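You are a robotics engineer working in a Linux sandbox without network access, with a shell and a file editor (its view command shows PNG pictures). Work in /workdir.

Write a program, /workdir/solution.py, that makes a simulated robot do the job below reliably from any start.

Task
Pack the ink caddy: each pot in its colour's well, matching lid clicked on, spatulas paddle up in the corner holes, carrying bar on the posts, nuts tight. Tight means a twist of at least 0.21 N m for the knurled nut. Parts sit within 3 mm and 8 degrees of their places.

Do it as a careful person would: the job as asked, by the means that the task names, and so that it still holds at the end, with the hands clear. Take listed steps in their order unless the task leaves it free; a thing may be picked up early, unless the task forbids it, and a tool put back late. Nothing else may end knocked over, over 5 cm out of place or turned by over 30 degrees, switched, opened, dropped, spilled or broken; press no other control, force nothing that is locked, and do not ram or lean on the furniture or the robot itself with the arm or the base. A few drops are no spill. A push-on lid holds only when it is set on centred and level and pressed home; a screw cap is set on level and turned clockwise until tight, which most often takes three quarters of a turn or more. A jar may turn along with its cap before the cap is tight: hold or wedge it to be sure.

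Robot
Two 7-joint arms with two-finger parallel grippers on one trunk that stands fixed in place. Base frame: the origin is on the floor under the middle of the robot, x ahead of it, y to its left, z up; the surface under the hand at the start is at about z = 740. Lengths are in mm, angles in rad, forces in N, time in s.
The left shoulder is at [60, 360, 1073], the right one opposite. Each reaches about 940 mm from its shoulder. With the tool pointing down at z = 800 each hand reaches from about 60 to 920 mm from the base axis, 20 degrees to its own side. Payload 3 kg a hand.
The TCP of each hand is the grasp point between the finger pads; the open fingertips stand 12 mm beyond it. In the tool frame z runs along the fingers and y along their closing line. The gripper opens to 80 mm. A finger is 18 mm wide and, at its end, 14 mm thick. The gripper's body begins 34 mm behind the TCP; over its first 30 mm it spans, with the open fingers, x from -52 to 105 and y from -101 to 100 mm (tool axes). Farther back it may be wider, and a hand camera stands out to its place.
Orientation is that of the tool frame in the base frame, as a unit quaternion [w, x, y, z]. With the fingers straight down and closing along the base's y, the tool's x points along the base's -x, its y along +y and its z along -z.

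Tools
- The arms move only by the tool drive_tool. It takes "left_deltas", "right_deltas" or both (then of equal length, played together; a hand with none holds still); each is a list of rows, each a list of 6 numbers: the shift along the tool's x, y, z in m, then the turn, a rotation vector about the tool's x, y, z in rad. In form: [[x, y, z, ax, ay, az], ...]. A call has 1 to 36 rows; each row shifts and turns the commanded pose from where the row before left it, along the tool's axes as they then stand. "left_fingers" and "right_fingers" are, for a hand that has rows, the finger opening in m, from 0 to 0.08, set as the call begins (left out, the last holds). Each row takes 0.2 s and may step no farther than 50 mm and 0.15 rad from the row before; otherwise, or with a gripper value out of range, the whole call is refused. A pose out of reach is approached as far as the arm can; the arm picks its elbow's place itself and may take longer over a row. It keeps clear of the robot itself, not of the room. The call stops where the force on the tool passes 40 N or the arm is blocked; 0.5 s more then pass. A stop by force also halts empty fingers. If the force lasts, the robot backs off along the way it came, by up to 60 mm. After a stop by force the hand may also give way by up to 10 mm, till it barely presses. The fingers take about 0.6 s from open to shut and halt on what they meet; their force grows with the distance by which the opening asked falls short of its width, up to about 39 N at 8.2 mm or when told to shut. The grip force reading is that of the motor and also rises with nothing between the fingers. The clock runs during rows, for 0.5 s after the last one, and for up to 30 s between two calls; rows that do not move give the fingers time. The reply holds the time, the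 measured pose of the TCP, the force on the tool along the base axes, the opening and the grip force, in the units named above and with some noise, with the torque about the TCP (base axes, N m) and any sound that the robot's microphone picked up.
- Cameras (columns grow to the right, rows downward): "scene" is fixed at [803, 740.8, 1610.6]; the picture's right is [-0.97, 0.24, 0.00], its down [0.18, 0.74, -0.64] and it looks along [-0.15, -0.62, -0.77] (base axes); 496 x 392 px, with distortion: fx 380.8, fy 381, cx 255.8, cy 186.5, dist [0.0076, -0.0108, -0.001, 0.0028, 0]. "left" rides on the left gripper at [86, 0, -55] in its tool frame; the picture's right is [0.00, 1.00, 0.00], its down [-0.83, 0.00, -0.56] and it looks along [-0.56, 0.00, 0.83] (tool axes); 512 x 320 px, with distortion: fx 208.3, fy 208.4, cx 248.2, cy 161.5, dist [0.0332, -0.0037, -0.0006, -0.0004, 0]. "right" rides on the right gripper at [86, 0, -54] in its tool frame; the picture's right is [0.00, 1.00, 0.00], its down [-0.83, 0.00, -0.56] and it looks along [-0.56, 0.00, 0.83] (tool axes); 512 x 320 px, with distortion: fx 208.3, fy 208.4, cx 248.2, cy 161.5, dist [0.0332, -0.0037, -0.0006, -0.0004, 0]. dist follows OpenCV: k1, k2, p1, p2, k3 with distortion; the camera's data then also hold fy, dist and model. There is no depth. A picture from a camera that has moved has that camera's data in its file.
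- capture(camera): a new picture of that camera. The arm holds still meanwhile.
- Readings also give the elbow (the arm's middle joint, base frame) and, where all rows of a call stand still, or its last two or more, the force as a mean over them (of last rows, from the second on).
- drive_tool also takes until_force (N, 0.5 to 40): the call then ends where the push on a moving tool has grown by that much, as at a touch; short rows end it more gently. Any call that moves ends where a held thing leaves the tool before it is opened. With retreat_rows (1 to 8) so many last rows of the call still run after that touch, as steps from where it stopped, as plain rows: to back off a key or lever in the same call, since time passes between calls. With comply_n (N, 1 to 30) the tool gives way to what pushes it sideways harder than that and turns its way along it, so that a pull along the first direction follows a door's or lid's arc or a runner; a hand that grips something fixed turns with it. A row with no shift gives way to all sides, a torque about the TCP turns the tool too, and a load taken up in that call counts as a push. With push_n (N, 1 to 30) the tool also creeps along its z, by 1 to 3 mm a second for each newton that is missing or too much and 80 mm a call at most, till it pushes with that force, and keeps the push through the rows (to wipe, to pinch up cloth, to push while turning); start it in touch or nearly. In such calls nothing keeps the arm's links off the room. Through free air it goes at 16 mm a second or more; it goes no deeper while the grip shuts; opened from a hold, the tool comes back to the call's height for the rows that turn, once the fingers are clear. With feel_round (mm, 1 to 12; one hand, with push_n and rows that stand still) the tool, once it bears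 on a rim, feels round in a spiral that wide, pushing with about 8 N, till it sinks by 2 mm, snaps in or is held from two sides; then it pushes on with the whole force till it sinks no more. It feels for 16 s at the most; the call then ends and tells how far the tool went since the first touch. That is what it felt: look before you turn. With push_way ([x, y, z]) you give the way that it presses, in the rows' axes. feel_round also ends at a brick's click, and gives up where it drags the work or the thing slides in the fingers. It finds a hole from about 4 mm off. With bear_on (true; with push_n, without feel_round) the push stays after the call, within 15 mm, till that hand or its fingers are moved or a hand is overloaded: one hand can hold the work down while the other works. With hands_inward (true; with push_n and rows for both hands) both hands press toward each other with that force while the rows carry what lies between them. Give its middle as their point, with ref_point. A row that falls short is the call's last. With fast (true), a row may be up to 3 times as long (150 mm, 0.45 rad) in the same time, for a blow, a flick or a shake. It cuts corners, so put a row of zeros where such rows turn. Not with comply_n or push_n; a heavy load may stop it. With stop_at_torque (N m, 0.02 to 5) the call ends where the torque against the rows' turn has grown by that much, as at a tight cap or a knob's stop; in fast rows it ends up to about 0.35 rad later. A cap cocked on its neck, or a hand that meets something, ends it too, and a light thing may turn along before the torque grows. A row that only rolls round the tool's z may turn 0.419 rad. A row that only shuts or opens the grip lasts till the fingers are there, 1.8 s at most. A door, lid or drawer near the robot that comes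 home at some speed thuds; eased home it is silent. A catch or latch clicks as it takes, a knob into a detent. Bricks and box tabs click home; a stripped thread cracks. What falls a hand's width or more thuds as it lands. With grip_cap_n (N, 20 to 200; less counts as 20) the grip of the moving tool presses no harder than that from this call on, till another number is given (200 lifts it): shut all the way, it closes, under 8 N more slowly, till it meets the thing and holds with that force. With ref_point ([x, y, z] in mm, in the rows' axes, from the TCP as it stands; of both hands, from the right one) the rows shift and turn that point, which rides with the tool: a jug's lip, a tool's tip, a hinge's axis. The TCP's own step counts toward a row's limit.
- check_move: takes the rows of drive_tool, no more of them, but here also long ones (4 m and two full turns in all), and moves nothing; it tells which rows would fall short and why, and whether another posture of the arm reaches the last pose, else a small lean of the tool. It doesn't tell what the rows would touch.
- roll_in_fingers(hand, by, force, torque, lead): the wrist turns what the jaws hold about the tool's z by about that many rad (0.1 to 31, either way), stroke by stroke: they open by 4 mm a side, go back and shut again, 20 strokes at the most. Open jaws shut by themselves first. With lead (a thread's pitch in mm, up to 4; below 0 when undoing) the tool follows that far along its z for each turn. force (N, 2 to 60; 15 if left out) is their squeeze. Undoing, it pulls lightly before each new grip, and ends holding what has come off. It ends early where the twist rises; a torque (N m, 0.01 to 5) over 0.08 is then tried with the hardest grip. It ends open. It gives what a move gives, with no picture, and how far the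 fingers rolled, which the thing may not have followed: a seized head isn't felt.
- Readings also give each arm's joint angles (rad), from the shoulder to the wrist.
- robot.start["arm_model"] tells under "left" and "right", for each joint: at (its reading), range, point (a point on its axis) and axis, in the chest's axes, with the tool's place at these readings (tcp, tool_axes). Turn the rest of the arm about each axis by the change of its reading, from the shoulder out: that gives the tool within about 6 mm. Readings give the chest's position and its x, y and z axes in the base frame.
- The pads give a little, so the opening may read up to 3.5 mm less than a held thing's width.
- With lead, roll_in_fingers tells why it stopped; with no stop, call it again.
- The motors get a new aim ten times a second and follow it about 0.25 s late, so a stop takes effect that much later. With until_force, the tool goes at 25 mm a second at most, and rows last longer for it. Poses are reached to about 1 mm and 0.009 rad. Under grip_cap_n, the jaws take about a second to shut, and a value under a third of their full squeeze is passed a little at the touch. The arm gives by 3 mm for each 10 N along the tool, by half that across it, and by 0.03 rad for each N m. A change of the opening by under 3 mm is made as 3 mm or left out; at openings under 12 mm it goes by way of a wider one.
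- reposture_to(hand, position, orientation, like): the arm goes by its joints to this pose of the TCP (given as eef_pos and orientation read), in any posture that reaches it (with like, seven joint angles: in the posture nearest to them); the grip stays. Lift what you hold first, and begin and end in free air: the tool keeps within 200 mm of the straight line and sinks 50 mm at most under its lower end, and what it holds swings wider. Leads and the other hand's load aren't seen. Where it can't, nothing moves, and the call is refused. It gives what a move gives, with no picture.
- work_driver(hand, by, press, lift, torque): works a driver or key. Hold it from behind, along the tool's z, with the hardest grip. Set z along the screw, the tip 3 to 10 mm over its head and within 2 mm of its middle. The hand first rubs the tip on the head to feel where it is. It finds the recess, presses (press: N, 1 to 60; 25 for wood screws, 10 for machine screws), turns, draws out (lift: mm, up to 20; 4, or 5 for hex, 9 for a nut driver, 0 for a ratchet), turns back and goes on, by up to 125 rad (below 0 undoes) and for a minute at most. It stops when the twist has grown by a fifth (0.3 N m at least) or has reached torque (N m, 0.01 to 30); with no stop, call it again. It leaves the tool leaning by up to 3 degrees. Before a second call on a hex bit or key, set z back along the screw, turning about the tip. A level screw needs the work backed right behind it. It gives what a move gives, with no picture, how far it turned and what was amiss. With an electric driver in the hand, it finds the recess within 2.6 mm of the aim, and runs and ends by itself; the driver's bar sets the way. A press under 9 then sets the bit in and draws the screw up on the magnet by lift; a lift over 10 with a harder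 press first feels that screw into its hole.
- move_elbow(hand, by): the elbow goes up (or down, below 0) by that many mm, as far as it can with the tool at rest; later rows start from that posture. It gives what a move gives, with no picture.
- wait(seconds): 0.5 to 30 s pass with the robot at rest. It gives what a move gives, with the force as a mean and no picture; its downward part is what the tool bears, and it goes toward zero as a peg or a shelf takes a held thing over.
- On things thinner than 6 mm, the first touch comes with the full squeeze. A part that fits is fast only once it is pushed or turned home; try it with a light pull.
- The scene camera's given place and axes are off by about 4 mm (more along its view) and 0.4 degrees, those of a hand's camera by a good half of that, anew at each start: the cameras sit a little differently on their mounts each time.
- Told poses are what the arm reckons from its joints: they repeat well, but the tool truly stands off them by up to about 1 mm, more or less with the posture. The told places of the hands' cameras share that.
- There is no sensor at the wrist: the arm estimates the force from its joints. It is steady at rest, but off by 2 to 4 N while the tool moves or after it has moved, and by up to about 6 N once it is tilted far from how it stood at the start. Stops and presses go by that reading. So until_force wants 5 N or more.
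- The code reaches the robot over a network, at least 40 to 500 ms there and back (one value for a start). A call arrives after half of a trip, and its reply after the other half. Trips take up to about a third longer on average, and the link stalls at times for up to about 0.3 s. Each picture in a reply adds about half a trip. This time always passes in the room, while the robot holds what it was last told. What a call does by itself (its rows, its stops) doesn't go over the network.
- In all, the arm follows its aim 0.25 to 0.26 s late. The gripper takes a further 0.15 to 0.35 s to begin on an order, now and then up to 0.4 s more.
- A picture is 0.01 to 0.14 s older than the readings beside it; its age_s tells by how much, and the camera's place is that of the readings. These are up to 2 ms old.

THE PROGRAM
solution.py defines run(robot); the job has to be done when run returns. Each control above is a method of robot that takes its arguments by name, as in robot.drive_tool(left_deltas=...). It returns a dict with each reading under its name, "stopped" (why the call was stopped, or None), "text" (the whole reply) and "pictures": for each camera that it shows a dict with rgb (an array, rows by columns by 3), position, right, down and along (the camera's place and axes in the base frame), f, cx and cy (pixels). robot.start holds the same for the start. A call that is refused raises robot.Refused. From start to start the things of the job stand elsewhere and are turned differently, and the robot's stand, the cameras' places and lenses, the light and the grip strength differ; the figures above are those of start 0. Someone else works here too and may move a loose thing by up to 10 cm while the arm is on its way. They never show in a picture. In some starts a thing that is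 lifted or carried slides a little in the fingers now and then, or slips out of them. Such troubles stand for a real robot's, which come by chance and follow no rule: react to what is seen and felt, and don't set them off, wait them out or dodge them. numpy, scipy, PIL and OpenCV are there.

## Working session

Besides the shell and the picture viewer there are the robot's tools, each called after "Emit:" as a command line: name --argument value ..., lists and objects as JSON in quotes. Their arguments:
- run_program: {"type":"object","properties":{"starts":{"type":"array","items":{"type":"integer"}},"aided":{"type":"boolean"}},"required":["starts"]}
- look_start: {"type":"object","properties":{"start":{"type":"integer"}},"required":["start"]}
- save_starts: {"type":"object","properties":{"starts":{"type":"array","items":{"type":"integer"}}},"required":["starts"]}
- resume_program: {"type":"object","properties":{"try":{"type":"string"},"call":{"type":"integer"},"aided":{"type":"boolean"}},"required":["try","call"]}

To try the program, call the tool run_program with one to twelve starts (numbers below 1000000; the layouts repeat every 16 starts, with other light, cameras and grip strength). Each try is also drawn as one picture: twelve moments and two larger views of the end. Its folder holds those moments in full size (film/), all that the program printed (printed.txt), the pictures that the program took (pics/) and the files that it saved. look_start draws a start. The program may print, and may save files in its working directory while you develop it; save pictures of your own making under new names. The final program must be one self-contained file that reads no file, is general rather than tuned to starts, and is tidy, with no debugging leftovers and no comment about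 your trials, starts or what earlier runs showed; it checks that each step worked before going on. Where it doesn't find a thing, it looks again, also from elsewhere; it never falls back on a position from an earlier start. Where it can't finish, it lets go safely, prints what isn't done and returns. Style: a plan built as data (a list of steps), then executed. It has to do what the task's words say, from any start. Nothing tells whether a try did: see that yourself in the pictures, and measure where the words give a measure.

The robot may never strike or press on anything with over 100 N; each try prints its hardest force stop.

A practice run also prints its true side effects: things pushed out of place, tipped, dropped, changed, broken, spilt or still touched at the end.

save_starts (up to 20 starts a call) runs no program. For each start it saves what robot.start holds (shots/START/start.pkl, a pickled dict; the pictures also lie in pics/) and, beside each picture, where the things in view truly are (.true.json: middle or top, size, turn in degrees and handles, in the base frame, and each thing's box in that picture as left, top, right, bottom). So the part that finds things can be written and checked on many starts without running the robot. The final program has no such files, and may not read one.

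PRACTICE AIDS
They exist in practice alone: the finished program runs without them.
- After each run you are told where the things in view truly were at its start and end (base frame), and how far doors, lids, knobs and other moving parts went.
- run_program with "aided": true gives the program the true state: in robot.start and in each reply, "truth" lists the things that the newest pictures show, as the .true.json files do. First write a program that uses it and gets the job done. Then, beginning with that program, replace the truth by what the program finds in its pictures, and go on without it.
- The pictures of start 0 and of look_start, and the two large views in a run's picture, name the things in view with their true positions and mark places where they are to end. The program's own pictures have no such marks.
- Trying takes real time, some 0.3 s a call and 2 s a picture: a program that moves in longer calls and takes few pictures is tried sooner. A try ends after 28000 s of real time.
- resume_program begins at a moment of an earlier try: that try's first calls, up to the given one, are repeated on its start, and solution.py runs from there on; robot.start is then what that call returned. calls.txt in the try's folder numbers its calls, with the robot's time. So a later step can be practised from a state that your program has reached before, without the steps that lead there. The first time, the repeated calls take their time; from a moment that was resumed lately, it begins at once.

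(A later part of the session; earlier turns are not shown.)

```bash
cd /workdir; cat src/d_job.py
```

```text
# ---------------------------------------------------------------- the work

# frame: where a thing is to stand, in the caddy or in the base frame; entry: how far above that
# it begins to engage; turns: the ways it may be turned there, each with its cost; lean: how far
# the tool may lean.
Place = namedtuple("Place", "frame in_caddy entry turns lean")
Grasp = namedtuple("Grasp", "cost arm tool width")
Step = namedtuple("Step", "stage action thing place")

ANY_WAY = [(0, upright(0, 0, 0, yaw * DEG)) for yaw in range(0, 360, 10)]
LENGTHWISE = ANY_WAY[::18]
LENGTHWISE_FIRST = LENGTHWISE + [(30, turn) for _, turn in ANY_WAY]
LEANS = np.array([0, 8, -8, 16, -16, 24, -24]) * DEG
JAW_PLAY, RELEASE_PLAY, LOOK_HEIGHT, HOVER = 14, 10, 65, 12
LID_Z = FLOOR + 42.5
NUT_TORQUE, NUT_PITCH = 0.3, 1.25


def caddy_place(at, z, entry, turns=ANY_WAY, lean=60 * DEG):
    return Place(pose((*at, z)), True, entry, turns, lean)


def lean_of(tool):
    return tilt_of(tool @ FINGERS_DOWN)


class Packer:
    """Finds the things and does the steps of the job."""

    def __init__(self, robot):
        self.robot, self.bench = robot, Bench()
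        self.arms = [Arm(robot, side) for side in ("right", "left")]
        self.held, self.grip, self.width = None, None, None
        self.wells = {}

    # ------------------------------------------------------------ looking

    def use(self, arm):
        for other in self.arms:
            if other is not arm:
                other.park()
        self.arm = arm

    def look_at(self, target, twist, distance):
        self.arm.travel(self.arm.viewpoint(target, twist * DEG * self.arm.outward, distance),
                        within=10, opening=80)
        return self.arm.look()

    def locate_caddy(self):
        """Looks for the caddy in the first pictures, then from above the table."""
        def views():
            yield [View(picture) for picture in self.robot.start["pictures"].values()]
            for arm in self.arms:
                self.use(arm)
                yield [self.look_at((x, 150 * arm.outward, TABLE_Z), 45, 350) for x in (480, 720)]

        for group in views():
            found = max((find_caddy(view, (650, 0), (450, 650), np.arange(0, 360, 4) * DEG)
                         for view in group), key=lambda found: found.support * (found.count > 300))
            if found.support > 0.5:
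                return upright(*found.pose[:2, 3], BOARD_Z, yaw_of(found.pose))
        raise Trouble("the caddy is not found")

    def calibrate_arm(self):
        """Calibrates the arm's camera on the caddy; returns the pictures that this took."""
        bench, views = self.bench, []
        for twists in ((135, 45, -45, -135), (-90, 0, 90)):
            target = bench.caddy.pose[:3, 3] + (0, 30 * self.arm.outward, DECK)
            views += [self.look_at(target, twist, (190, 150)[i % 2]) for i, twist in enumerate(twists)]
            try:
                self.arm.mount, bench.caddy.pose = calibrate(views, bench.caddy.pose)
            except Trouble:
                views = views[-1:]
                found = find_caddy(views[0], target[:2], (300, 350), np.arange(0, 360, 4) * DEG)
                bench.caddy.pose = upright(*found.pose[:2, 3], BOARD_Z, yaw_of(found.pose))
                continue
            for view in views:
                view.set_mount(self.arm.mount)
            return views
        raise Trouble(f"the {self.arm.side} camera cannot be calibrated")

    def side_views(self, twists=(-60, 45, 120)):
        """Pictures of the arm's side of the board and of the table in front of it."""
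        middle, side = self.bench.caddy.pose[:3, 3], self.arm.outward
        targets = ((0, 320 * side, 20), (0, 320 * side, 20), (-190, 100 * side, 10))
        return [self.look_at(middle + target, twist, 240) for target, twist in zip(targets, twists)]

    def survey(self):
        bench, views = self.bench, []
        bench.caddy.pose = self.locate_caddy()
        for arm in self.arms:
            self.use(arm)
            views += self.calibrate_arm() + self.side_views()
        middle = bench.caddy.pose[:3, 3]
        guess = Chart(views, middle[:2], (450, 650), 3).match(
            BOARD.top(), TABLE_Z, yaws=np.arange(-30, 31) * DEG)[0][0]
        board = fit(BOARD, guess, views, (5, 5, 0, 0, 0, 0.02), reaches=(6, 4, 2, 2))
        if board.support < 0.3:
            raise Trouble("the board is not found")
        bench.board.pose = board.pose
        misfits = [colour_misfit(COLOURS, views, bench.caddy.pose @ pose((*well, 0)), WELL_PAINT)
                   for well in WELLS]
        self.wells = {list(COLOURS)[index]: well
                      for well, index in zip(WELLS, linear_sum_assignment(misfits)[1])}
        bench.take_stock(views, middle - (50, 0, 0), (320, 560))
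        self.hunt()

    def hunt(self):
        """Looks for what is missing: where it was last seen, then all over the table."""
        bench = self.bench
        for thing in bench.missing():
            if thing.pose is None and thing.last_seen is not None:
                at = np.append(thing.last_seen[:2], BOARD_Z + 20)
                if norm((at - self.arm.shoulder)[:2]) > 800:
                    self.use(min(self.arms, key=lambda arm: norm(at - arm.shoulder)))
                twists = sorted((-100, 0, 100), key=lambda twist: abs(
                    twist * DEG * self.arm.outward - self.arm.twist(self.arm.tool)))
                views = [self.look_at(at, twist, 220) for twist in twists]
                bench.check(views, at, 200)
                bench.take_stock(views, at, (200, 200))
        if bench.missing():
            views = []
            for arm in sorted(self.arms, key=lambda arm: arm is not self.arm):
                self.use(arm)
                views += self.side_views((-120, 0, 60))
                views.append(self.look_at(bench.caddy.pose[:3, 3] + DECK * UP, 0, 240))
            bench.check(views, bench.caddy.pose[:3, 3], 600)
            bench.take_stock(views, bench.caddy.pose[:3, 3] - (50, 0, 0), (380, 620))

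    def measure_grip(self, view):
        """Finds from a picture how the held thing sits in the fingers, and whether it has slid."""
        tool, thing = self.arm.tool, self.held
        others = self.bench.around(tool[:3, 3], 60, thing)
        still = fit(thing.shape, tool @ self.grip, [view], (0.5, 0.5, 0.5, 0.01, 0.015, 0.02), others, tool)
        swung = [tool @ pose(turn=(0, angle * DEG, 0)) @ self.grip for angle in range(-30, 31, 3)]
        shifts = lattice((6, 1), (0, 1), (12, 1)) @ tool[:3, :3].T
        slid = [fit(thing.shape, start, [view], (1, 0.5, 1.5, 0.01, 0.04, 0.02), others, tool)
                for start in search(thing.shape, swung, shifts, [view], others, count=3)]
        best = max([still] + slid, key=lambda found: found.support + 0.08 * (found is still))
        if best.support < 0.7 * thing.kind.sure:
            raise Trouble(f"the {thing} is not seen in the fingers")
        self.grip = inverse(tool) @ best.pose

    # ------------------------------------------------------------ choosing how to hold things

    def rate(self, arm, tools, opening, thing):
        """What each tool pose costs in lean, turn, reach and room; infinite where it won't do."""
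        costs = np.full(len(tools), np.inf)
        spare = np.array([arm.spare_reach(tool) for tool in tools])
        usable = np.flatnonzero(spare > 0)
        if len(usable):
            hand = hand_points(opening)
            room = self.bench.clearance(np.array([apply(tools[i], hand) for i in usable]), thing)
            effort = np.array([0.4 * lean_of(tools[i]) + 0.02 * abs(arm.twist(tools[i]) - arm.twist(arm.tool))
                               for i in usable]) / DEG
            cost = effort + 3 * (9 - room).clip(0) + 0.15 * (25 - spare[usable]).clip(0)
            costs[usable] = np.where(room > 2.5, cost, np.inf)
        return costs

    def grasp_groups(self, thing):
        """Costs, tool poses and widths; within a group the thing would sit alike in the fingers."""
        kind, frame = thing.kind, thing.pose

        def off_floor(tool, width):
            fingers = apply(tool, hand_points(width + JAW_PLAY)[:-len(HAND_BODY)])
            lift = next((lift for lift in np.arange(0, 12, 0.5)
                         if self.bench.floor_gap(fingers + lift * UP).min() > 2.4), 0)
            return raised(tool, lift)

        if tilt_of(frame) > 0.15:
            at, toward = middle_of(kind.shape, frame), np.arctan2(frame[1, 2], frame[0, 2])
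            for way, lean in product((0, np.pi), np.arange(-48, 49, 8) * DEG):
                yield 0, [off_floor(tool_pose(at, toward + way, lean), kind.widths[0])], kind.widths[0]
        elif kind is BARS:
            for shift, lean, roll, way in product((0, 62), (0, -8 * DEG), LEANS[:5], (90, 270)):
                hold = frame @ upright(0, 0, 0, way * DEG) @ pose(kind.hold) @ pose((-shift, 0, 0))
                tool = tool_pose(hold[:3, 3], yaw_of(hold), lean, roll)
                yield shift / 3, [off_floor(tool, kind.widths[1])], kind.widths[1]
        else:
            for lean, yaws in product(LEANS, [range(0, 360, 10)] if kind.round else [[0], [90], [180], [270]]):
                width = kind.widths[yaws[0] // 90 % 2]
                holds = [frame @ upright(0, 0, 0, yaw * DEG) @ pose(kind.hold) for yaw in yaws]
                yield 0, [off_floor(tool_pose(hold[:3, 3], yaw_of(hold), lean), width) for hold in holds], width

    @staticmethod
    def grip_from(tool, thing):
        """How a thing sits in the fingers once they have shut on it, squared and centred it."""
        level = np.cross(tool[:3, 1], unit(tool[:3, 1] * (1, 1, 0)))
        grip = inverse(pose(tool[:3, 3], level) @ pose(turn=turn_of(tool))) @ thing.pose
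        return pose((0, -apply(grip, thing.kind.hold[2] * UP)[1], 0)) @ grip

    def goal(self, thing, place, turn):
        frame = self.bench.caddy.pose @ place.frame if place.in_caddy else place.frame
        return frame @ turn if tilt_of(turn) < 0.01 else settled(thing.shape, turn, frame[:2, 3], frame[2, 3])

    def placing(self, arm, thing, grip, width, place):
        """The best turn in which to set a thing down, and its cost."""
        options = [(extra, turn, self.goal(thing, place, turn) @ inverse(grip)) for extra, turn in place.turns]
        options = [option for option in options if lean_of(option[2]) < place.lean]
        if not options:
            return np.inf, None
        extras, turns, tools = zip(*options)
        costs = self.rate(arm, tools, width + RELEASE_PLAY, thing) + extras
        return costs.min(), turns[costs.argmin()]

    def choose(self, thing, place):
        """The best grasp with which one arm can take a thing to a place, or None."""
        best = Grasp(np.inf, None, None, None)
        for extra, tools, width in self.grasp_groups(thing):
            for arm in self.arms:
                cost = extra + 5 * (arm is not self.arm)
                if cost + 0.4 * lean_of(tools[0]) / DEG < best.cost:
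                    costs = self.rate(arm, tools, width + JAW_PLAY, thing)
                    tool, cost = tools[costs.argmin()], cost + costs.min()
                    if cost < best.cost:
                        cost += self.placing(arm, thing, self.grip_from(tool, thing), width, place)[0]
                    if cost < best.cost:
                        best = Grasp(cost, arm, tool, width)
        return best if best.arm else None

    def free_places(self, thing, near):
        """Roomy places on the board or just before it, the handiest for both arms first."""
        bench, ranked = self.bench, []
        wanted = 100.0 if thing.kind is BARS else 45.0
        yaw = wrap(yaw_of(bench.board.pose), np.pi)
        foot = apply(upright(0, 0, 0, yaw), thing.shape.edges[:, 0]) * (1, 1, 0)
        shifts = lattice((330, 15), (420, 15), (0, 1))
        spots = apply(upright(*bench.board.pose[:3, 3], yaw), shifts[shifts[:, 0] < BOARD_HALF[0]])
        spots = spots[[all(norm((spot - arm.shoulder)[:2]) < 780 for arm in self.arms) for spot in spots]]
        points = spots[:, None] + foot[::3]
        outside = (np.abs(apply(inverse(bench.board.pose), points)[..., :2]) - BOARD_HALF).max(axis=-1)
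        for z, fits in ((BOARD_Z, outside.max(axis=1) < -8), (TABLE_Z, outside.min(axis=1) > 35)):
            room = np.full(fits.sum(), wanted)
            for other in bench.around(bench.board.pose[:3, 3], 900, thing):
                room = np.minimum(room, other.distance(points[fits] + (BOARD_Z + 3 - TABLE_Z) * UP).min(axis=1))
            ranked += [(norm((spot - near)[:2]) + 360 * (1 - free / wanted), upright(*spot[:2], z, yaw))
                       for spot, free in zip(spots[fits], room) if free > 20]
        turns = LENGTHWISE if thing.kind is BARS else ANY_WAY
        if thing.pose is None or tilt_of(thing.pose) > 0.15:
            turns = [(tilt, turn @ pose(turn=(0, tilt * DEG, 0)))
                     for tilt in (0, 10, 20, 30) for _, turn in turns[::2]]
        ranked.sort(key=lambda entry: entry[0])
        return [Place(frame, False, 0, turns, 50 * DEG) for _, frame in ranked[:40:5]]

    def stopover(self, thing):
        """A free place to which an arm can take a thing."""
        options = [(grasp.cost + 2 * rank, place)
                   for rank, place in enumerate(self.free_places(thing, thing.pose[:3, 3]))
                   for grasp in [self.choose(thing, place)] if grasp]
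        if not options:
            raise Trouble(f"the {thing} cannot be gripped where it is")
        return min(options, key=lambda option: option[0])[1]

    # ------------------------------------------------------------ picking and placing

    def approach(self, thing, place):
        """Brings a hand over a thing and looks; returns the grasp if all is still as planned."""
        grasp = self.choose(thing, place)
        if not grasp:
            return None
        self.use(grasp.arm)
        self.arm.travel(raised(grasp.tool, LOOK_HEIGHT), opening=grasp.width + JAW_PLAY + 8)
        view = self.arm.look()
        found = self.bench.measure(thing, [thing.pose], [view], 7.5)
        if found.support < 0.8 * thing.kind.sure:
            thing.lose()
            return None
        thing.pose = found.pose
        self.bench.check([view], grasp.tool[:3, 3], 150, thing)
        tool = min((tool for _, tools, _ in self.grasp_groups(thing) for tool in tools),
                   key=lambda tool: np.abs(tool - grasp.tool)[:3, :3].sum() + apart(tool, grasp.tool) / 1000)
        if apart(tool, grasp.tool) > 12 or any(thing.last_seen is not None for thing in self.bench.missing()):
            return None
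        cost = self.rate(self.arm, [tool], grasp.width + JAW_PLAY, thing)[0]
        return grasp._replace(tool=tool) if np.isfinite(cost) else None

    def pick(self, thing, grasp):
        arm = self.arm
        arm.move(raised(grasp.tool, LOOK_HEIGHT - 15), within=0.8, opening=grasp.width + JAW_PLAY)
        arm.lower(arm.tool[2, 3] - grasp.tool[2, 3])
        if arm.tool[2, 3] > grasp.tool[2, 3] + 3:
            raise Trouble(f"the hand met something above the {thing}")
        arm.drive(opening=0)
        if abs(arm.opening - grasp.width + 1) > 4:
            raise Trouble(f"the fingers missed the {thing}")
        self.held, self.grip, self.width = thing, self.grip_from(arm.tool, thing), grasp.width
        thing.packed = False

    def carry(self, goal):
        """Takes the held thing to the goal, as high as what lies on the way calls for."""
        arm, thing = self.arm, self.held
        load = np.vstack([apply(self.grip, thing.shape.edges[:, 0]), hand_points(self.width)[::2]])
        count = 3 + int(apart(arm.tool, goal) / 14 + 8 * abs(arm.twist(goal) - arm.twist(arm.tool)))
        way = np.array([apply(tool, load) - tool[2, 3] * UP
                        for tool in arm.between(arm.tool, goal, np.linspace(0, 1, count))])
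        height = max(arm.tool[2, 3] + 15, goal[2, 3])
        for points in way:
            while self.bench.clearance(points + height * UP, thing) < 11 or (
                    self.bench.floor_gap(points + height * UP).min() < 11):
                height += 4
        arm.travel(goal, height, step=36)

    def aim(self, place, turn):
        """Looks and corrects until the held thing hangs right over its place; returns the turn."""
        arm, thing = self.arm, self.held
        for _ in range(4):
            view = arm.look()
            self.measure_grip(view)
            thing.pose = arm.tool @ self.grip
            if place.in_caddy and not self.bench.measure_caddy(view):
                raise Trouble("the caddy is not where it was")
            hover = raised(self.goal(thing, place, turn) @ inverse(self.grip), place.entry + HOVER)
            change = inverse(arm.tool) @ hover
            far = norm(change[:3, 3]) > 5 or norm(turn_of(change)) > 0.05
            if far and not np.isfinite(self.rate(arm, [raised(hover, -place.entry - HOVER)],
                                                 self.width + RELEASE_PLAY, thing)[0]):
                raise Trouble(f"the {thing} has shifted too far in the fingers")
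            arm.move(hover, within=0.5, step=20)
            if not far:
                return
        raise Trouble(f"the {thing} does not keep still in the fingers")

    def insert(self, place):
        """Carries the held thing to a place and lowers it until it bears there."""
        arm, thing = self.arm, self.held
        cost, turn = self.placing(arm, thing, self.grip, self.width, place)
        if not np.isfinite(cost):
            raise Trouble(f"the {thing} cannot be set down as it is held")
        self.carry(raised(self.goal(thing, place, turn) @ inverse(self.grip), place.entry + HOVER))
        for nudge in ((0, 0), (0, 0), (1.2, 0), (-1.2, 0), (0, 1.2), (0, -1.2)):
            self.aim(place, turn)
            if any(nudge):
                arm.move(arm.tool @ pose((*nudge, 0)), within=0.5)
            goal, hover = self.goal(thing, place, turn), arm.tool
            touched = arm.lower(place.entry + HOVER + 8, step=3)
            if touched and not place.in_caddy and (arm.tool @ self.grip)[2, 3] < goal[2, 3] + 8:
                return goal
            if abs((arm.tool @ self.grip)[2, 3] - goal[2, 3]) > 1.8:
                self.measure_grip(arm.look())
            if touched and (arm.tool @ self.grip)[2, 3] - goal[2, 3] < 2.2:
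                return goal
            arm.move(hover, step=20)
        raise Trouble(f"the {thing} does not go into its place")

    def let_go(self, frame):
        thing, self.held = self.held, None
        thing.pose = frame
        self.arm.drive(opening=self.width + RELEASE_PLAY)
        self.arm.move(raised(self.arm.tool, LOOK_HEIGHT), within=15, step=25)

    def confirm(self, thing, goal, place):
        """Looks whether a thing that was let go stands as it should."""
        view = self.arm.look()
        if place.in_caddy:
            offset = inverse(self.bench.caddy.pose) @ goal
            self.bench.measure_caddy(view)
            goal = self.bench.caddy.pose @ offset
        guess = goal if tilt_of(goal) < 0.1 else pose(place.frame[:3, 3])
        found = self.bench.measure(thing, [guess], [view], 2.5 if place.in_caddy else 12.5)
        if found.support < 0.7 * thing.kind.sure:
            thing.lose()
            raise Trouble(f"the {thing} is not where it was let go")
        thing.pose = found.pose
        if place.in_caddy and (norm(found.pose[:3, 3] - goal[:3, 3]) > 3 or tilt_of(found.pose) > 8 * DEG):
            raise Trouble(f"the {thing} does not sit right")
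        thing.packed = place.in_caddy

    def fetch(self, thing, place):
        """Gets a thing into a hand that can take it to the place, by way of a stopover if need be."""
        for _ in range(6):
            if thing.pose is None or any(other.last_seen is not None for other in self.bench.missing()):
                self.hunt()
                for other in self.bench.missing():
                    other.last_seen = None
            if thing.pose is None:
                raise Trouble(f"the {thing} is not found")
            target = place if self.choose(thing, place) else self.stopover(thing)
            grasp = self.approach(thing, target)
            if grasp:
                self.pick(thing, grasp)
                if target is place:
                    return
                self.set_down(target)
        raise Trouble(f"the {thing} cannot be fetched")

    def set_down(self, place):
        thing = self.held
        goal = self.insert(place)
        self.let_go(goal)
        self.confirm(thing, goal, place)

    def recover(self):
        """After trouble: frees the hand, setting down what it holds, and lifts it clear."""
        arm, thing = self.arm, self.held
        if thing and arm.drive() and abs(arm.opening - self.width + 1) < 4:
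            thing.pose = arm.tool @ self.grip
            for place in self.free_places(thing, arm.tool[:3, 3]):
                if np.isfinite(self.placing(arm, thing, self.grip, self.width, place)[0]):
                    try:
                        return self.set_down(place)
                    except Trouble:
                        break
        if self.held:
            if abs(arm.opening - self.width + 1) < 4:
                arm.lower(arm.tool[2, 3] - TABLE_Z)
            self.held, thing.pose = None, arm.tool @ self.grip
            thing.lose()
        arm.drive(opening=arm.opening + RELEASE_PLAY + 3)
        arm.drive(raised(arm.tool, max(0, TRAVEL_Z - arm.tool[2, 3])), step=25)

    # ------------------------------------------------------------ the steps

    def lay_aside(self, bar, _):
        """Moves the bar away from the caddy while the hand can still get at it."""
        if bar.pose is None or self.bench.caddy.distance(apply(bar.pose, BAR.edges[:, 0])).min() < 90:
            if bar.pose is None:
                self.hunt()
            if bar.pose is None:
                raise Trouble("the carrying bar is not found")
            self.seat(bar, self.stopover(bar))

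    def seat(self, thing, place):
        self.fetch(thing, place)
        self.set_down(place)

    def click_on(self, lid, place):
        """Sets a lid on its pot and presses it home with the shut fingers."""
        self.fetch(lid, place)
        arm = self.arm
        arm.clicked = False
        self.set_down(place)
        tips = apply(arm.tool, hand_points(0))
        tip = tips[tips[:, 2] < tips[:, 2].min() + 0.5].mean(axis=0)
        above = pose(apply(lid.pose, (0, 0, 19)) - tip) @ arm.tool
        for force in (30, 34):
            if not arm.clicked:
                arm.move(raised(above, 20), opening=0, within=5)
                arm.move(above, within=1)
                arm.lower(35, force, step=2)
                arm.drive(raised(arm.tool, 50), step=25)
        if not arm.clicked:
            lid.packed = False
            raise Trouble(f"the {lid} does not click on")

    def screw_on(self, nut, place):
        """Sets a nut on its stud and turns it down until it is tight."""
        self.fetch(nut, place)
        arm = self.arm
        goal = self.insert(place)
        seated = raised(goal, SHOULDER + 11 - place.frame[2, 3])
        for _ in range(8):
            reply = arm.read(self.robot.roll_in_fingers(
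                hand=arm.side, by=12.5, force=15, torque=NUT_TORQUE, lead=NUT_PITCH))
            if "rose to the torque" in reply["text"]:
                break
        else:
            self.let_go(goal)
            raise Trouble("the nut does not come tight")
        height = (arm.tool @ self.grip)[2, 3] - seated[2, 3]
        self.let_go(seated)
        if height > 3:
            raise Trouble("the nut jams before it is down")
        self.confirm(nut, seated, place)

    def plan(self):
        """The job as a list of steps."""
        bench = self.bench
        bar = bench.all_of(BARS)[0]
        pots, lids = (sorted(bench.all_of(kind), key=lambda thing: way * apply(
            bench.caddy.pose, (*self.wells[thing.colour], 0))[1]) for kind, way in ((POTS, 1), (LIDS, -1)))

        def paired(kind, seats):
            things, spots = bench.all_of(kind), apply(bench.caddy.pose, [(*seat, 0) for seat in seats])
            ways = [[0 if thing.pose is None else norm(thing.pose[:3, 3] - spot) ** 2 for thing in things]
                    for spot in spots]
            pairs = zip(*linear_sum_assignment(ways))
            return [(things[j], seats[i]) for i, j in sorted(pairs, key=lambda pair: spots[pair[0], 1])]

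        return [
            Step(0, self.lay_aside, bar, None),
            *[Step(1, self.seat, pot, caddy_place(self.wells[pot.colour], FLOOR, DECK - FLOOR)) for pot in pots],
            *[Step(2, self.click_on, lid, caddy_place(self.wells[lid.colour], LID_Z, 8)) for lid in lids],
            *[Step(3, self.seat, spatula, caddy_place(hole, FLOOR, DECK - FLOOR, LENGTHWISE_FIRST))
              for spatula, hole in paired(SPATULAS, HOLES)],
            Step(4, self.seat, bar, caddy_place((0, 0), SHOULDER, STUD_TIP - SHOULDER, LENGTHWISE)),
            *[Step(5, self.screw_on, nut, caddy_place(post, STUD_TIP - 3, 3, lean=3 * DEG))
              for nut, post in paired(NUTS, POSTS)[::-1]],
        ]

    def execute(self, steps):
        """Does the steps stage by stage, taking up failed ones again; returns those left undone."""
        for stage in sorted({step.stage for step in steps}):
            troubles = {}
            for _ in range(4):
                for step in [step for step in steps if step.stage == stage]:
                    try:
                        step.action(step.thing, step.place)
                        steps = [other for other in steps if other is not step]
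                    except Trouble as trouble:
                        troubles[step.thing] = trouble
                        self.recover()
            stuck = [step.thing for step in steps if step.stage == stage]
            if stuck and stage > 0:
                for thing in stuck:
                    print("Giving up:", troubles[thing])
                break
        return [step for step in steps if step.place]


def run(robot):
    packer = Packer(robot)
    try:
        packer.survey()
        undone = [str(step.thing) for step in packer.execute(packer.plan())]
    except (Trouble, robot.Refused) as trouble:
        print("Giving up:", trouble)
        undone = [str(thing) for thing in packer.bench.things if not thing.packed]
        packer.recover()
    packer.arm.drive(raised(packer.arm.tool, max(0, TRAVEL_Z + 80 - packer.arm.tool[2, 3])), opening=80)
    print("Not done: " + ", ".join(undone) if undone else "The caddy is packed.")
```

```bash
cd /workdir; cat dev/hook.py; cat dev/build.sh dev/tr.sh dev/f.sh; cat dev/lab.py; cat dev/pics.py; cat dev/stats.py; cat dev/t_plan.py; ls runs; ls shots
```

```text
# ======== development hooks
import pickle as _pickle, time as _time, traceback as _tb
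np.set_printoptions(precision=1, suppress=True, linewidth=220)
_trace = []; REPLAY = False
def _say(*a):
    _trace.append(' '.join(str(x) for x in a))
def _P(f):
    if f is None: return 'None'
    return f"[{f[0,3]:.1f} {f[1,3]:.1f} {f[2,3]:.1f} y{yaw_of(f)/DEG:.1f} t{tilt_of(f)/DEG:.1f}]"
class _Tap:
    def __init__(s, robot):
        s.robot = robot; s.start = robot.start; s.Refused = robot.Refused; s.log = [('start', {}, robot.start)]; s.t = robot.start['t']; s.t0 = _time.time()
    def __getattr__(s, name):
        def call(**kw):
            r = getattr(s.robot, name)(**kw); s.log.append((name, kw, r))
            if name != 'capture' and name != 'check_move':
                s.t = r['t']; h = kw.get('hand') or ('left' if 'left_deltas' in kw else 'right')
                extra = [l for l in r['text'].split('\n') if not l.startswith(('left_', 'right_', 't:', 'chest', 'truth', 'left joints', 'right joints'))]
                opts = ' '.join(f"{k.split('_')[-1]}={v:.3g}" for k, v in kw.items() if 'deltas' not in k and k != 'hand')
                w, x, y, z = r[h + '_orientation']; T = pose(r[h + '_eef_pos'], Rotation.from_quat([x, y, z, w]).as_rotvec()) @ FINGERS_DOWN
                _say(f"    #{len(s.log)-1} t{r['t']:.0f} {h[0]} n{len(kw.get(h+'_deltas', []))} {_P(T)} F{r[h+'_contact_force']} o{r[h+'_opening']} {opts} {' '.join(extra).replace('; the commanded pose now lies on the row' + chr(39) + 's line, as far along as the tool got', '')[:260]}")
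            else:
                _say(f"    #{len(s.log)-1} {name} {kw.get('camera', '')}")
            return r
        return call
def _wrap(cls, name, before=None, after=None):
    f = getattr(cls, name)
    def g(self, *a, **k):
        if before: _say(before(self, *a, **k))
        r = f(self, *a, **k)
        if after: _say(after(self, r, *a, **k))
        return r
    setattr(cls, name, g)
_fit = fit; _fits = []
def fit(*a, **k):
    r = _fit(*a, **k); _fits.append(r); del _fits[:-5]; return r
def _init(self, *a):
    Exception.__init__(self, *a); _say('!! TROUBLE', *a)
Trouble.__init__ = _init
for _n in ('lay_aside', 'seat', 'click_on', 'screw_on'):
    _wrap(Packer, _n, before=lambda s, t, p, n=_n: f"== {n} {t} {_P(t.pose)}")
_wrap(Packer, 'hunt', before=lambda s: f"  hunt {[str(t) for t in s.bench.missing()]}", after=lambda s, r: f"  hunted {[str(t) for t in s.bench.missing()]}")
_wrap(Packer, 'recover', before=lambda s: "  recover")
_wrap(Packer, 'survey', after=lambda s, r: f"caddy {_P(s.bench.caddy.pose)} board {_P(s.bench.board.pose)} " + ' '.join(f"{t} {_P(t.pose)}" for t in s.bench.things))
_wrap(Packer, 'pick', before=lambda s, t, g: f"  pick {t} {g.arm.side} cost {g.cost:.1f} {_P(g.tool @ FINGERS_DOWN)}")
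_wrap(Packer, 'stopover', after=lambda s, r, t: f"  stopover {_P(r.frame)}")
_wrap(Packer, 'insert', after=lambda s, r, p: f"  inserted d{(s.arm.tool @ s.grip)[:3,3] - r[:3,3]}")
_wrap(Packer, 'confirm', after=lambda s, r, t, g, p: f"  confirmed d{t.pose[:3,3] - g[:3,3]} t{tilt_of(t.pose)/DEG:.1f}")
_mg = Packer.measure_grip
def _measure_grip(s, v):
    g = s.grip
    try: _mg(s, v)
    finally:
        d = s.grip @ inverse(g); _say(f"  grip {s.held} d{d[:3,3]} r{turn_of(d)/DEG} foot{s.grip[:3,3]} s", *[f"{f.support:.2f}" for f in _fits[-4:]], _fits[-1].count)
Packer.measure_grip = _measure_grip
_wrap(Bench, 'measure_caddy', after=lambda s, r, v: f"  caddy {r} {_P(_fits[-1].pose)} s{_fits[-1].support:.2f} n{_fits[-1].count}")
_ms = Bench.measure
def _measure(s, t, guesses, views, span=5.0):
    r = _ms(s, t, guesses, views, span)
    if t.pose is not None: _say(f"  measure {t} {_P(r.pose)} d{r.pose[:3,3] - guesses[0][:3,3]} s{r.support:.2f} n{r.count}")
    elif r.support > 0.7 * t.kind.sure: _say(f"  spot {t.kind.name} {_P(r.pose)} s{r.support:.2f} n{r.count}")
    return r
Bench.measure = _measure
_wrap(Thing, 'lose', before=lambda t: f"!! LOST {t} {_P(t.pose)}")
if SKIP:
    _plan = Packer.plan
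    Packer.plan = lambda s: [x for x in _plan(s) if x.stage not in SKIP]
_run = run
def run(robot):
    global _tap
    _tap = _Tap(robot)
    try:
        _run(_tap)
    except Exception:
        _say(_tb.format_exc()); print(_tb.format_exc()[-500:])
    finally:
        print('real', round(_time.time() - _tap.t0), 'cpu', round(_time.process_time()), 'troubles', sum(l.startswith('!!') for l in _trace))
        if not REPLAY:
            open('trace.txt', 'w').write('\n'.join(_trace) + '\n')
            slim = [(n, kw, {**r, 'pictures': {c: {k: v for k, v in p.items() if k != 'rgb'} for c, p in r.get('pictures', {}).items()}}) for n, kw, r in _tap.log]
            _pickle.dump(slim, open('log.pkl', 'wb'))
#!/bin/bash
# build.sh [skip tuple | final]
cd /workdir
cat src/[a-z]_*.py > solution.py
if [ "$1" != final ]; then echo "SKIP = ${1:-()}" >> solution.py; cat dev/hook.py >> solution.py; fi
python3 -c "exec(open('solution.py').read())" && wc -l solution.py
#!/bin/bash
# tr.sh run... : troubles with their step
for r in "$@"; do echo "=== $r"; grep -n '^!!\|^==' runs/$r/trace.txt | cut -c1-100 | awk '/!!/{if(p!="")print p; p=""; print; next}{p=$0}' | head -${N:-40}; done
#!/bin/bash
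sed -n "$2p" runs/$1/trace.txt | sed 's/^ *//; s/stopped in row \([0-9]*\) ([a-z]* hand): the force on the tool changed by as much as was asked/TOUCH\1/; s/\[ */[/g; s/  */ /g' | cut -c1-${3:-230}
import time,pickle,json,glob,sys,os
for _f in sorted(glob.glob('src/[a-z]_*.py')): exec(compile(open(_f).read(),_f,'exec'))
np.set_printoptions(precision=2,suppress=True,linewidth=220)
def truth(s):
    d={}
    for f in sorted(glob.glob(f'shots/{s%16}/pics/*.true.json')):
        for t in json.load(open(f))['things']: d[(t['name'],tuple(t['centre']))]=t
    return list(d.values())
def true_caddy(s):
    b=[t for t in truth(s) if 'bar' in t['name']][0]['centre']; return upright(b[0]-132,b[1],BOARD_Z)
class Stub:
    def __init__(s,start): s.start=start
    def capture(s,camera): return s.next
def load_views(run):
    log=pickle.load(open(f'runs/{run}/log.pkl','rb')); st=Stub(log[0][2]); arms={h:Arm(st,h) for h in('left','right')}; out=[]
    for i,(n,kw,r) in enumerate(log):
        if n=='capture' and kw['camera']!='scene':
            st.next=r; a=arms[kw['camera']]; v=a.look(); v.side=a.side; v.i=i; v.tool=a.tool; v.opening=a.opening; out.append(v)
        elif n not in('capture','check_move'):
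            for a in arms.values(): a.read(r)
    return log,arms,out
def draw(view,items,scale=3,crop=None,others=(),size=None):
    """items: (shape,pose)"""
    im=view.rgb[...,::-1].astype(np.uint8)
    if crop is not None:
        c=view.pixels(np.array(crop[0],float)); h=crop[1]*view.focal[0]/max(30,((crop[0]-view.eye)@view.camera[:3,2])); scale=(size or 300)/(2*h); o=c-h; W=H=size or 300
    else: o=np.zeros(2); H,W=[int(x*scale) for x in im.shape[:2]]
    M=np.array([[scale,0,-o[0]*scale],[0,scale,-o[1]*scale]]); im=cv2.warpAffine(im,M,(W,H),flags=cv2.INTER_CUBIC)
    for sh,fr in items:
        P,T=view.outline(sh,fr,others)
        if len(P):
            for u in (view.pixels(P)-o)*scale: cv2.circle(im,(int(u[0]*16),int(u[1]*16)),14,(255,255,0),-1,cv2.LINE_AA,4)
    cv2.putText(im,str(getattr(view,'i','')),(3,13),0,0.45,(0,255,255),1)
    return im
def sheet(ims,cols,name='view/a.png'):
    ims=list(ims)
    while len(ims)%cols: ims.append(np.zeros_like(ims[0]))
    cv2.imwrite(name,np.vstack([np.hstack(ims[i:i+cols]) for i in range(0,len(ims),cols)]))
def old_views(run):
    log=pickle.load(open(f'runs/{run}/log.pkl','rb')); st=Stub(pickle.load(open('shots/6/start.pkl','rb'))); arms={h:Arm(st,h) for h in('left','right')}; he=pickle.load(open('dev/he.pkl','rb')); out={}
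    for h,d in (('left',he[:6]),('right',he[6:])): arms[h].mount=pose(d[:3],d[3:]/1000)
    for i,l in enumerate(log):
        if l['cam']=='scene': continue
        a=arms[l['cam']]; a.read(l); st.next=l; v=a.look(); v.side=a.side; v.i=i; v.tool=a.tool; v.opening=a.opening; v.tag=l['tag']; out[i]=v
    return out
def survey_views(s):
    log,arms,views=load_views(f'008_start{s}')
    for v,(i,h,m) in zip(views,pickle.load(open('dev/mounts.pkl','rb'))[s]): v.set_mount(m)
    return views
def pic(run,i,cam):
    f=f'runs/{run}/pics/{i:03d}_{cam}'; d=json.load(open(f+'.json')); d['rgb']=cv2.imread(f+'.png')[...,::-1]; return d
def raw_views(run,s):
    """views from the pics folder alone, with mounts calibrated anew"""
    start=pickle.load(open(f'shots/{s%16}/start.pkl','rb')); st=Stub(start); arms={h:Arm(st,h) for h in('left','right')}
    fs=sorted((int(os.path.basename(f).split('_')[0]),f.split('_')[-1][:-4]) for f in glob.glob(f'runs/{run}/pics/*.png') if 'scene' not in f)
    fs=[f for f in fs if f[0]]
    def get(i,opening=80):
        h=dict(fs)[i]; a=arms[h]; a.opening=opening; st.next={'pictures':{h:pic(run,i,h)}}; v=a.look(); v.i=i; v.side=h; v.tool=a.tool; return v
    cad={}
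    for h,a in arms.items():
        a.mount,cad[h]=calibrate([get(i) for i,c in [f for f in fs if f[1]==h][:4]],true_caddy(s))
    return get,fs,cad
class Run:
    """a logged run: r.view(call) gives the calibrated View of that capture"""
    def __init__(s,run):
        s.run=run; s.log=pickle.load(open(f'runs/{run}/log.pkl','rb')); s.n=int(run.split('start')[1])
        fs=sorted((int(os.path.basename(f).split('_')[0]),f) for f in glob.glob(f'runs/{run}/pics/*.png'))
        caps=[i for i,l in enumerate(s.log) if l[0]=='capture']; s.files=dict(zip(caps,[f for k,f in fs if k]))
        for c,p in s.log[0][2]['pictures'].items(): p['rgb']=cv2.imread(f'runs/{run}/pics/000_{c}.png')[...,::-1]
        s.stub=Stub(s.log[0][2]); s.arms={h:Arm(s.stub,h) for h in('left','right')}; s.caddy={}
        for h,a in s.arms.items():
            try: a.mount,s.caddy[h]=calibrate([s.view(i) for i in caps if s.log[i][1]['camera']==h and i<40][:4],true_caddy(s.n))
            except Trouble: pass
    def reply(s,i):
        n,kw,r=s.log[i]
        if n=='capture': r['pictures'][kw['camera']]['rgb']=cv2.imread(s.files[i])[...,::-1]
        return r
    def view(s,i):
        h=s.log[i][1]['camera']; a=s.arms[h]; j=max(k for k in range(i) if s.log[k][0] not in('capture','check_move')); a.read(s.log[j][2])
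        s.stub.next=s.reply(i); v=a.look(); v.i=i; v.side=h; v.tool=a.tool; v.opening=a.opening; return v
import sys,glob,cv2,os,pickle,numpy as np
"""pics.py scale cols run:idx ... -> view/a.png (idx: python expr of call numbers)"""
sc,cols=float(sys.argv[1]),int(sys.argv[2]); ims=[]
for a in sys.argv[3:]:
    run,idx=a.split(':',1); idx=eval(idx); idx=[idx] if isinstance(idx,int) else idx
    log=pickle.load(open(f'runs/{run}/log.pkl','rb')); fs=sorted((int(os.path.basename(f).split('_')[0]),f) for f in glob.glob(f'runs/{run}/pics/*.png'))
    files=dict(zip([i for i,l in enumerate(log) if l[0]=='capture'],[f for k,f in fs if k]))
    for i in idx:
        if i in files:
            im=cv2.resize(cv2.imread(files[i]),(int(512*sc),int(320*sc)),interpolation=cv2.INTER_CUBIC if sc>1 else cv2.INTER_AREA)
            cv2.putText(im,f"{run[9:]}#{i}",(4,14),0,0.5,(0,255,255),1); ims.append(im)
while len(ims)%cols: ims.append(np.zeros_like(ims[0]))
cv2.imwrite('view/a.png',np.vstack([np.hstack(ims[i:i+cols]) for i in range(0,len(ims),cols)])); print(len(ims))
import sys,re,glob
for run in sys.argv[1:]:
    out=[]; n=0
    for l in open(f'runs/{run}/trace.txt'):
        if l.startswith('=='): w=l.split(); name=w[2][:3]+(w[3][0] if w[3][0].isalpha() else ''); n=0
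        if 'pick ' in l: n=0
        if 'force=7' in l or 'feel' in l or 'round=' in l: n+=1
        if 'inserted' in l: out.append(f"{name}{n-1 if n>2 else ''}"+('' if max(abs(float(x)) for x in re.findall(r'-?\d+\.\d*',l))<1.6 else re.sub(r' +',' ',l[12:-1])))
        if 'TROUBLE' in l: out.append(f"{name}!{n-1}")
    print(run,' '.join(out))
exec(open('dev/lab.py').read())
np.set_printoptions(precision=0)
def T(t): return f"y{heading(t)/DEG:.0f} l{lean_of(t)/DEG:.0f}"
for s in map(int,sys.argv[1:]):
    st=Stub(pickle.load(open(f'shots/{s}/start.pkl','rb'))); p=Packer(st); b=p.bench; c=true_caddy(s); b.caddy.pose=c; b.board.pose=c@pose((-10,0,-12)); t0=time.time()
    p.wells=dict(zip(['pink','black','green','blue','yellow','red'],WELLS))
    for q in truth(s):
        n=q['name']; k=SPATULAS if 'spat' in n else POTS if 'pot' in n else LIDS if 'lid' in n else BARS
        t=[t for t in b.all_of(k) if t.pose is None and (t.colour or '') in n][0]; t.pose=upright(*q['centre'][:2],760 if k is BARS else 752); b.note_fixtures(t)
    b.all_of(LIDS)[5].pose=c@pose((60,-225,0)); b.all_of(NUTS)[0].pose=c@pose((-215,-40,-12)); b.all_of(NUTS)[1].pose=c@pose((-188,40,3),(0,-np.pi/2,0))@pose((0,0,-9))
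    b.all_of(NUTS)[1].pose=settled(NUT,untwisted(b.all_of(NUTS)[1].pose),c[:2,3]+(-184,40),740)
    out=[]
    for step in p.plan():
        t=step.thing; line=str(t)[:3]+t.kind.name[0]
        for _ in range(4):
            place=step.place if step.place and p.choose(t,step.place) else p.stopover(t)
            g=p.choose(t,place); p.arm=g.arm; g.arm.tool=g.tool; grip=p.grip_from(g.tool,t); cost,turn=p.placing(g.arm,t,grip,g.width,place); goal=p.goal(t,place,turn); tool=goal@inverse(grip); g.arm.tool=tool
            line+=f" {g.arm.side[0]}{g.cost:.0f}"+(f"({T(g.tool)}>{T(tool)})" if lean_of(g.tool)>.01 else '')+('' if place is step.place else f" via{goal[:3,3]}t{tilt_of(goal)/DEG:.0f}")
            t.pose=goal if tilt_of(goal)<.1 else pose(place.frame[:3,3])
            if place is step.place or not step.place: break
        out.append(line)
    print(s,round(time.time()-t0),' | '.join(out))
002_start1
003_start0
004_start6
005_start6
006_start6
007_start6
008_start10
008_start14
008_start6
008_start9
009_start2
009_start3
009_start6
009_start8
010_start17
010_start2
010_start20
010_start25
010_start30
010_start6
0
1
10
11
12
13
14
15
2
3
4
5
6
7
8
9
```

```bash
cd /workdir; dev/tr.sh 010_start30 010_start2 010_start25 010_start17 010_start20 010_start6; python3 dev/stats.py 010_start{30,25,17,20,6}
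```

```text
=== 010_start30
58:== seat carrying bar [834.8 159.3 760.0 y-0.0 t1.3]
69:!! TROUBLE the carrying bar is not seen in the fingers
75:!! TROUBLE the carrying bar is not seen in the fingers
78:!! LOST carrying bar [377.3 221.7 742.3 y-0.2 t0.2]
605:== screw_on nut [518.5 45.9 743.5 y176.8 t21.6]
614:!! TROUBLE the hand met something above the nut
618:== screw_on nut [519.7 44.5 743.6 y177.6 t23.5]
627:!! TROUBLE the hand met something above the nut
631:== screw_on nut [519.5 44.2 743.6 y177.8 t23.5]
662:!! TROUBLE the nut does not come tight
666:== screw_on nut [702.0 23.7 862.5 y-170.1 t0.0]
670:!! LOST nut [702.0 23.7 862.5 y-170.1 t0.0]
707:!! LOST nut [620.0 -232.8 755.7 y-124.6 t23.9]
746:!! LOST nut [619.3 -233.0 755.6 y-118.5 t22.9]
784:!! LOST nut [619.8 -232.9 755.7 y-121.5 t23.6]
825:!! LOST nut [620.8 -234.8 755.5 y-139.6 t21.0]
839:!! LOST nut [681.0 -240.9 755.8 y-2.0 t24.7]
840:!! TROUBLE the nut cannot be fetched
=== 010_start2
57:== seat carrying bar [883.8 59.0 759.8 y-0.2 t0.1]
68:!! TROUBLE the left arm was stopped: stopped in row 14 (left hand): the held thing left the tool;
71:!! LOST carrying bar [649.5 59.5 878.5 y0.0 t8.3]
74:== lay_aside carrying bar None
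121:!! TROUBLE the carrying bar is not found
125:== lay_aside carrying bar None
172:!! TROUBLE the carrying bar is not found
176:== lay_aside carrying bar None
223:!! TROUBLE the carrying bar is not found
348:== seat black pot [723.2 284.6 751.4 y0.0 t0.0]
421:!! TROUBLE the black pot does not go into its place
458:== seat green pot [812.9 370.4 751.3 y0.0 t0.0]
532:!! TROUBLE the green pot does not go into its place
548:== seat black pot [514.3 -58.7 739.7 y0.0 t0.0]
627:!! TROUBLE the black pot does not go into its place
643:== seat green pot [516.5 225.4 739.7 y0.0 t0.0]
723:!! TROUBLE the green pot does not go into its place
739:== seat black pot [514.2 -59.1 739.7 y0.0 t0.0]
819:!! TROUBLE the black pot does not go into its place
835:== seat green pot [516.4 224.8 739.7 y0.0 t0.0]
913:!! TROUBLE the green pot does not go into its place
929:== seat black pot [514.6 -59.9 739.7 y0.0 t0.0]
1007:!! TROUBLE the black pot does not go into its place
1021:== seat green pot [516.5 224.6 739.7 y0.0 t0.0]
1099:!! TROUBLE the green pot does not go into its place
=== 010_start25
159:== seat black pot [671.2 235.1 752.1 y0.0 t0.0]
167:!! TROUBLE the fingers missed the black pot
171:== seat red pot [747.3 243.1 752.4 y0.0 t0.0]
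177:!! LOST black pot [670.7 235.4 751.9 y0.0 t0.0]
=== 010_start17
378:== click_on yellow lid [760.6 -203.6 751.7 y0.0 t0.0]
453:!! TROUBLE the yellow lid does not go into its place
644:== seat spatula [617.3 -288.5 751.9 y-0.5 t0.3]
729:!! TROUBLE the spatula does not go into its place
=== 010_start20
=== 010_start6
427:== click_on blue lid [500.1 -196.1 751.7 y0.0 t0.0]
508:!! TROUBLE the blue lid does not go into its place
524:== click_on blue lid [583.0 -215.9 751.8 y0.0 t0.0]
607:!! TROUBLE the blue lid does not go into its place
912:== screw_on nut [446.7 54.4 740.0 y0.0 t0.0]
922:!! TROUBLE the fingers missed the nut
010_start30 carb!0 carb!0 carb blup pinp yelp blap redp grep grel redl blal yell pinl blul spa spa spa[ 0.7 -0.1 -1.8] spa carb2 nut nut!0 nut!0 nut[1.6 1.1 1.5] nut!1 nut!-1
010_start25 carb blup pinp yelp blap!0 redp grep blap grel redl blal yell pinl blul5[1.9 1.4 0. ] spa spa spa spa carb nut nut nut
010_start17 carb blup pinp yelp blap redp grep grel redl3 blal4 yell!6 yell7[ 0.1 -0.4 2.6] pinl blul5 yell2 spa spa!6 spa7[ 0.3 -0.5 3.7] spa spa spa carb nut nut
010_start20 carb blup pinp2 yelp blap redp grep grel redl blal yell yell pinl blul spa spa spa spa carb nut2 nut
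010_start6 carb blup pinp yelp blap redp grep grel redl blal yell4[ 0.4 -1.8 -1.1] pinl3 blul!6 blul7 blul!6 blul7 blul5 spa4 spa5 spa spa carb nut!0 nut nut
```

```bash
cd /workdir; cat runs/010_start30/printed.txt; ls runs/010_start30; grep -n "screw_on" runs/010_start30/trace.txt
```

```text
Giving up: the nut cannot be fetched
Not done: nut
real 1430 cpu 81 troubles 13
calls.txt
film
film.png
log.pkl
pics
printed.txt
solution.py
trace.txt
577:== screw_on nut [508.8 189.1 739.9 y0.0 t0.0]
605:== screw_on nut [518.5 45.9 743.5 y176.8 t21.6]
618:== screw_on nut [519.7 44.5 743.6 y177.6 t23.5]
631:== screw_on nut [519.5 44.2 743.6 y177.8 t23.5]
666:== screw_on nut [702.0 23.7 862.5 y-170.1 t0.0]
```

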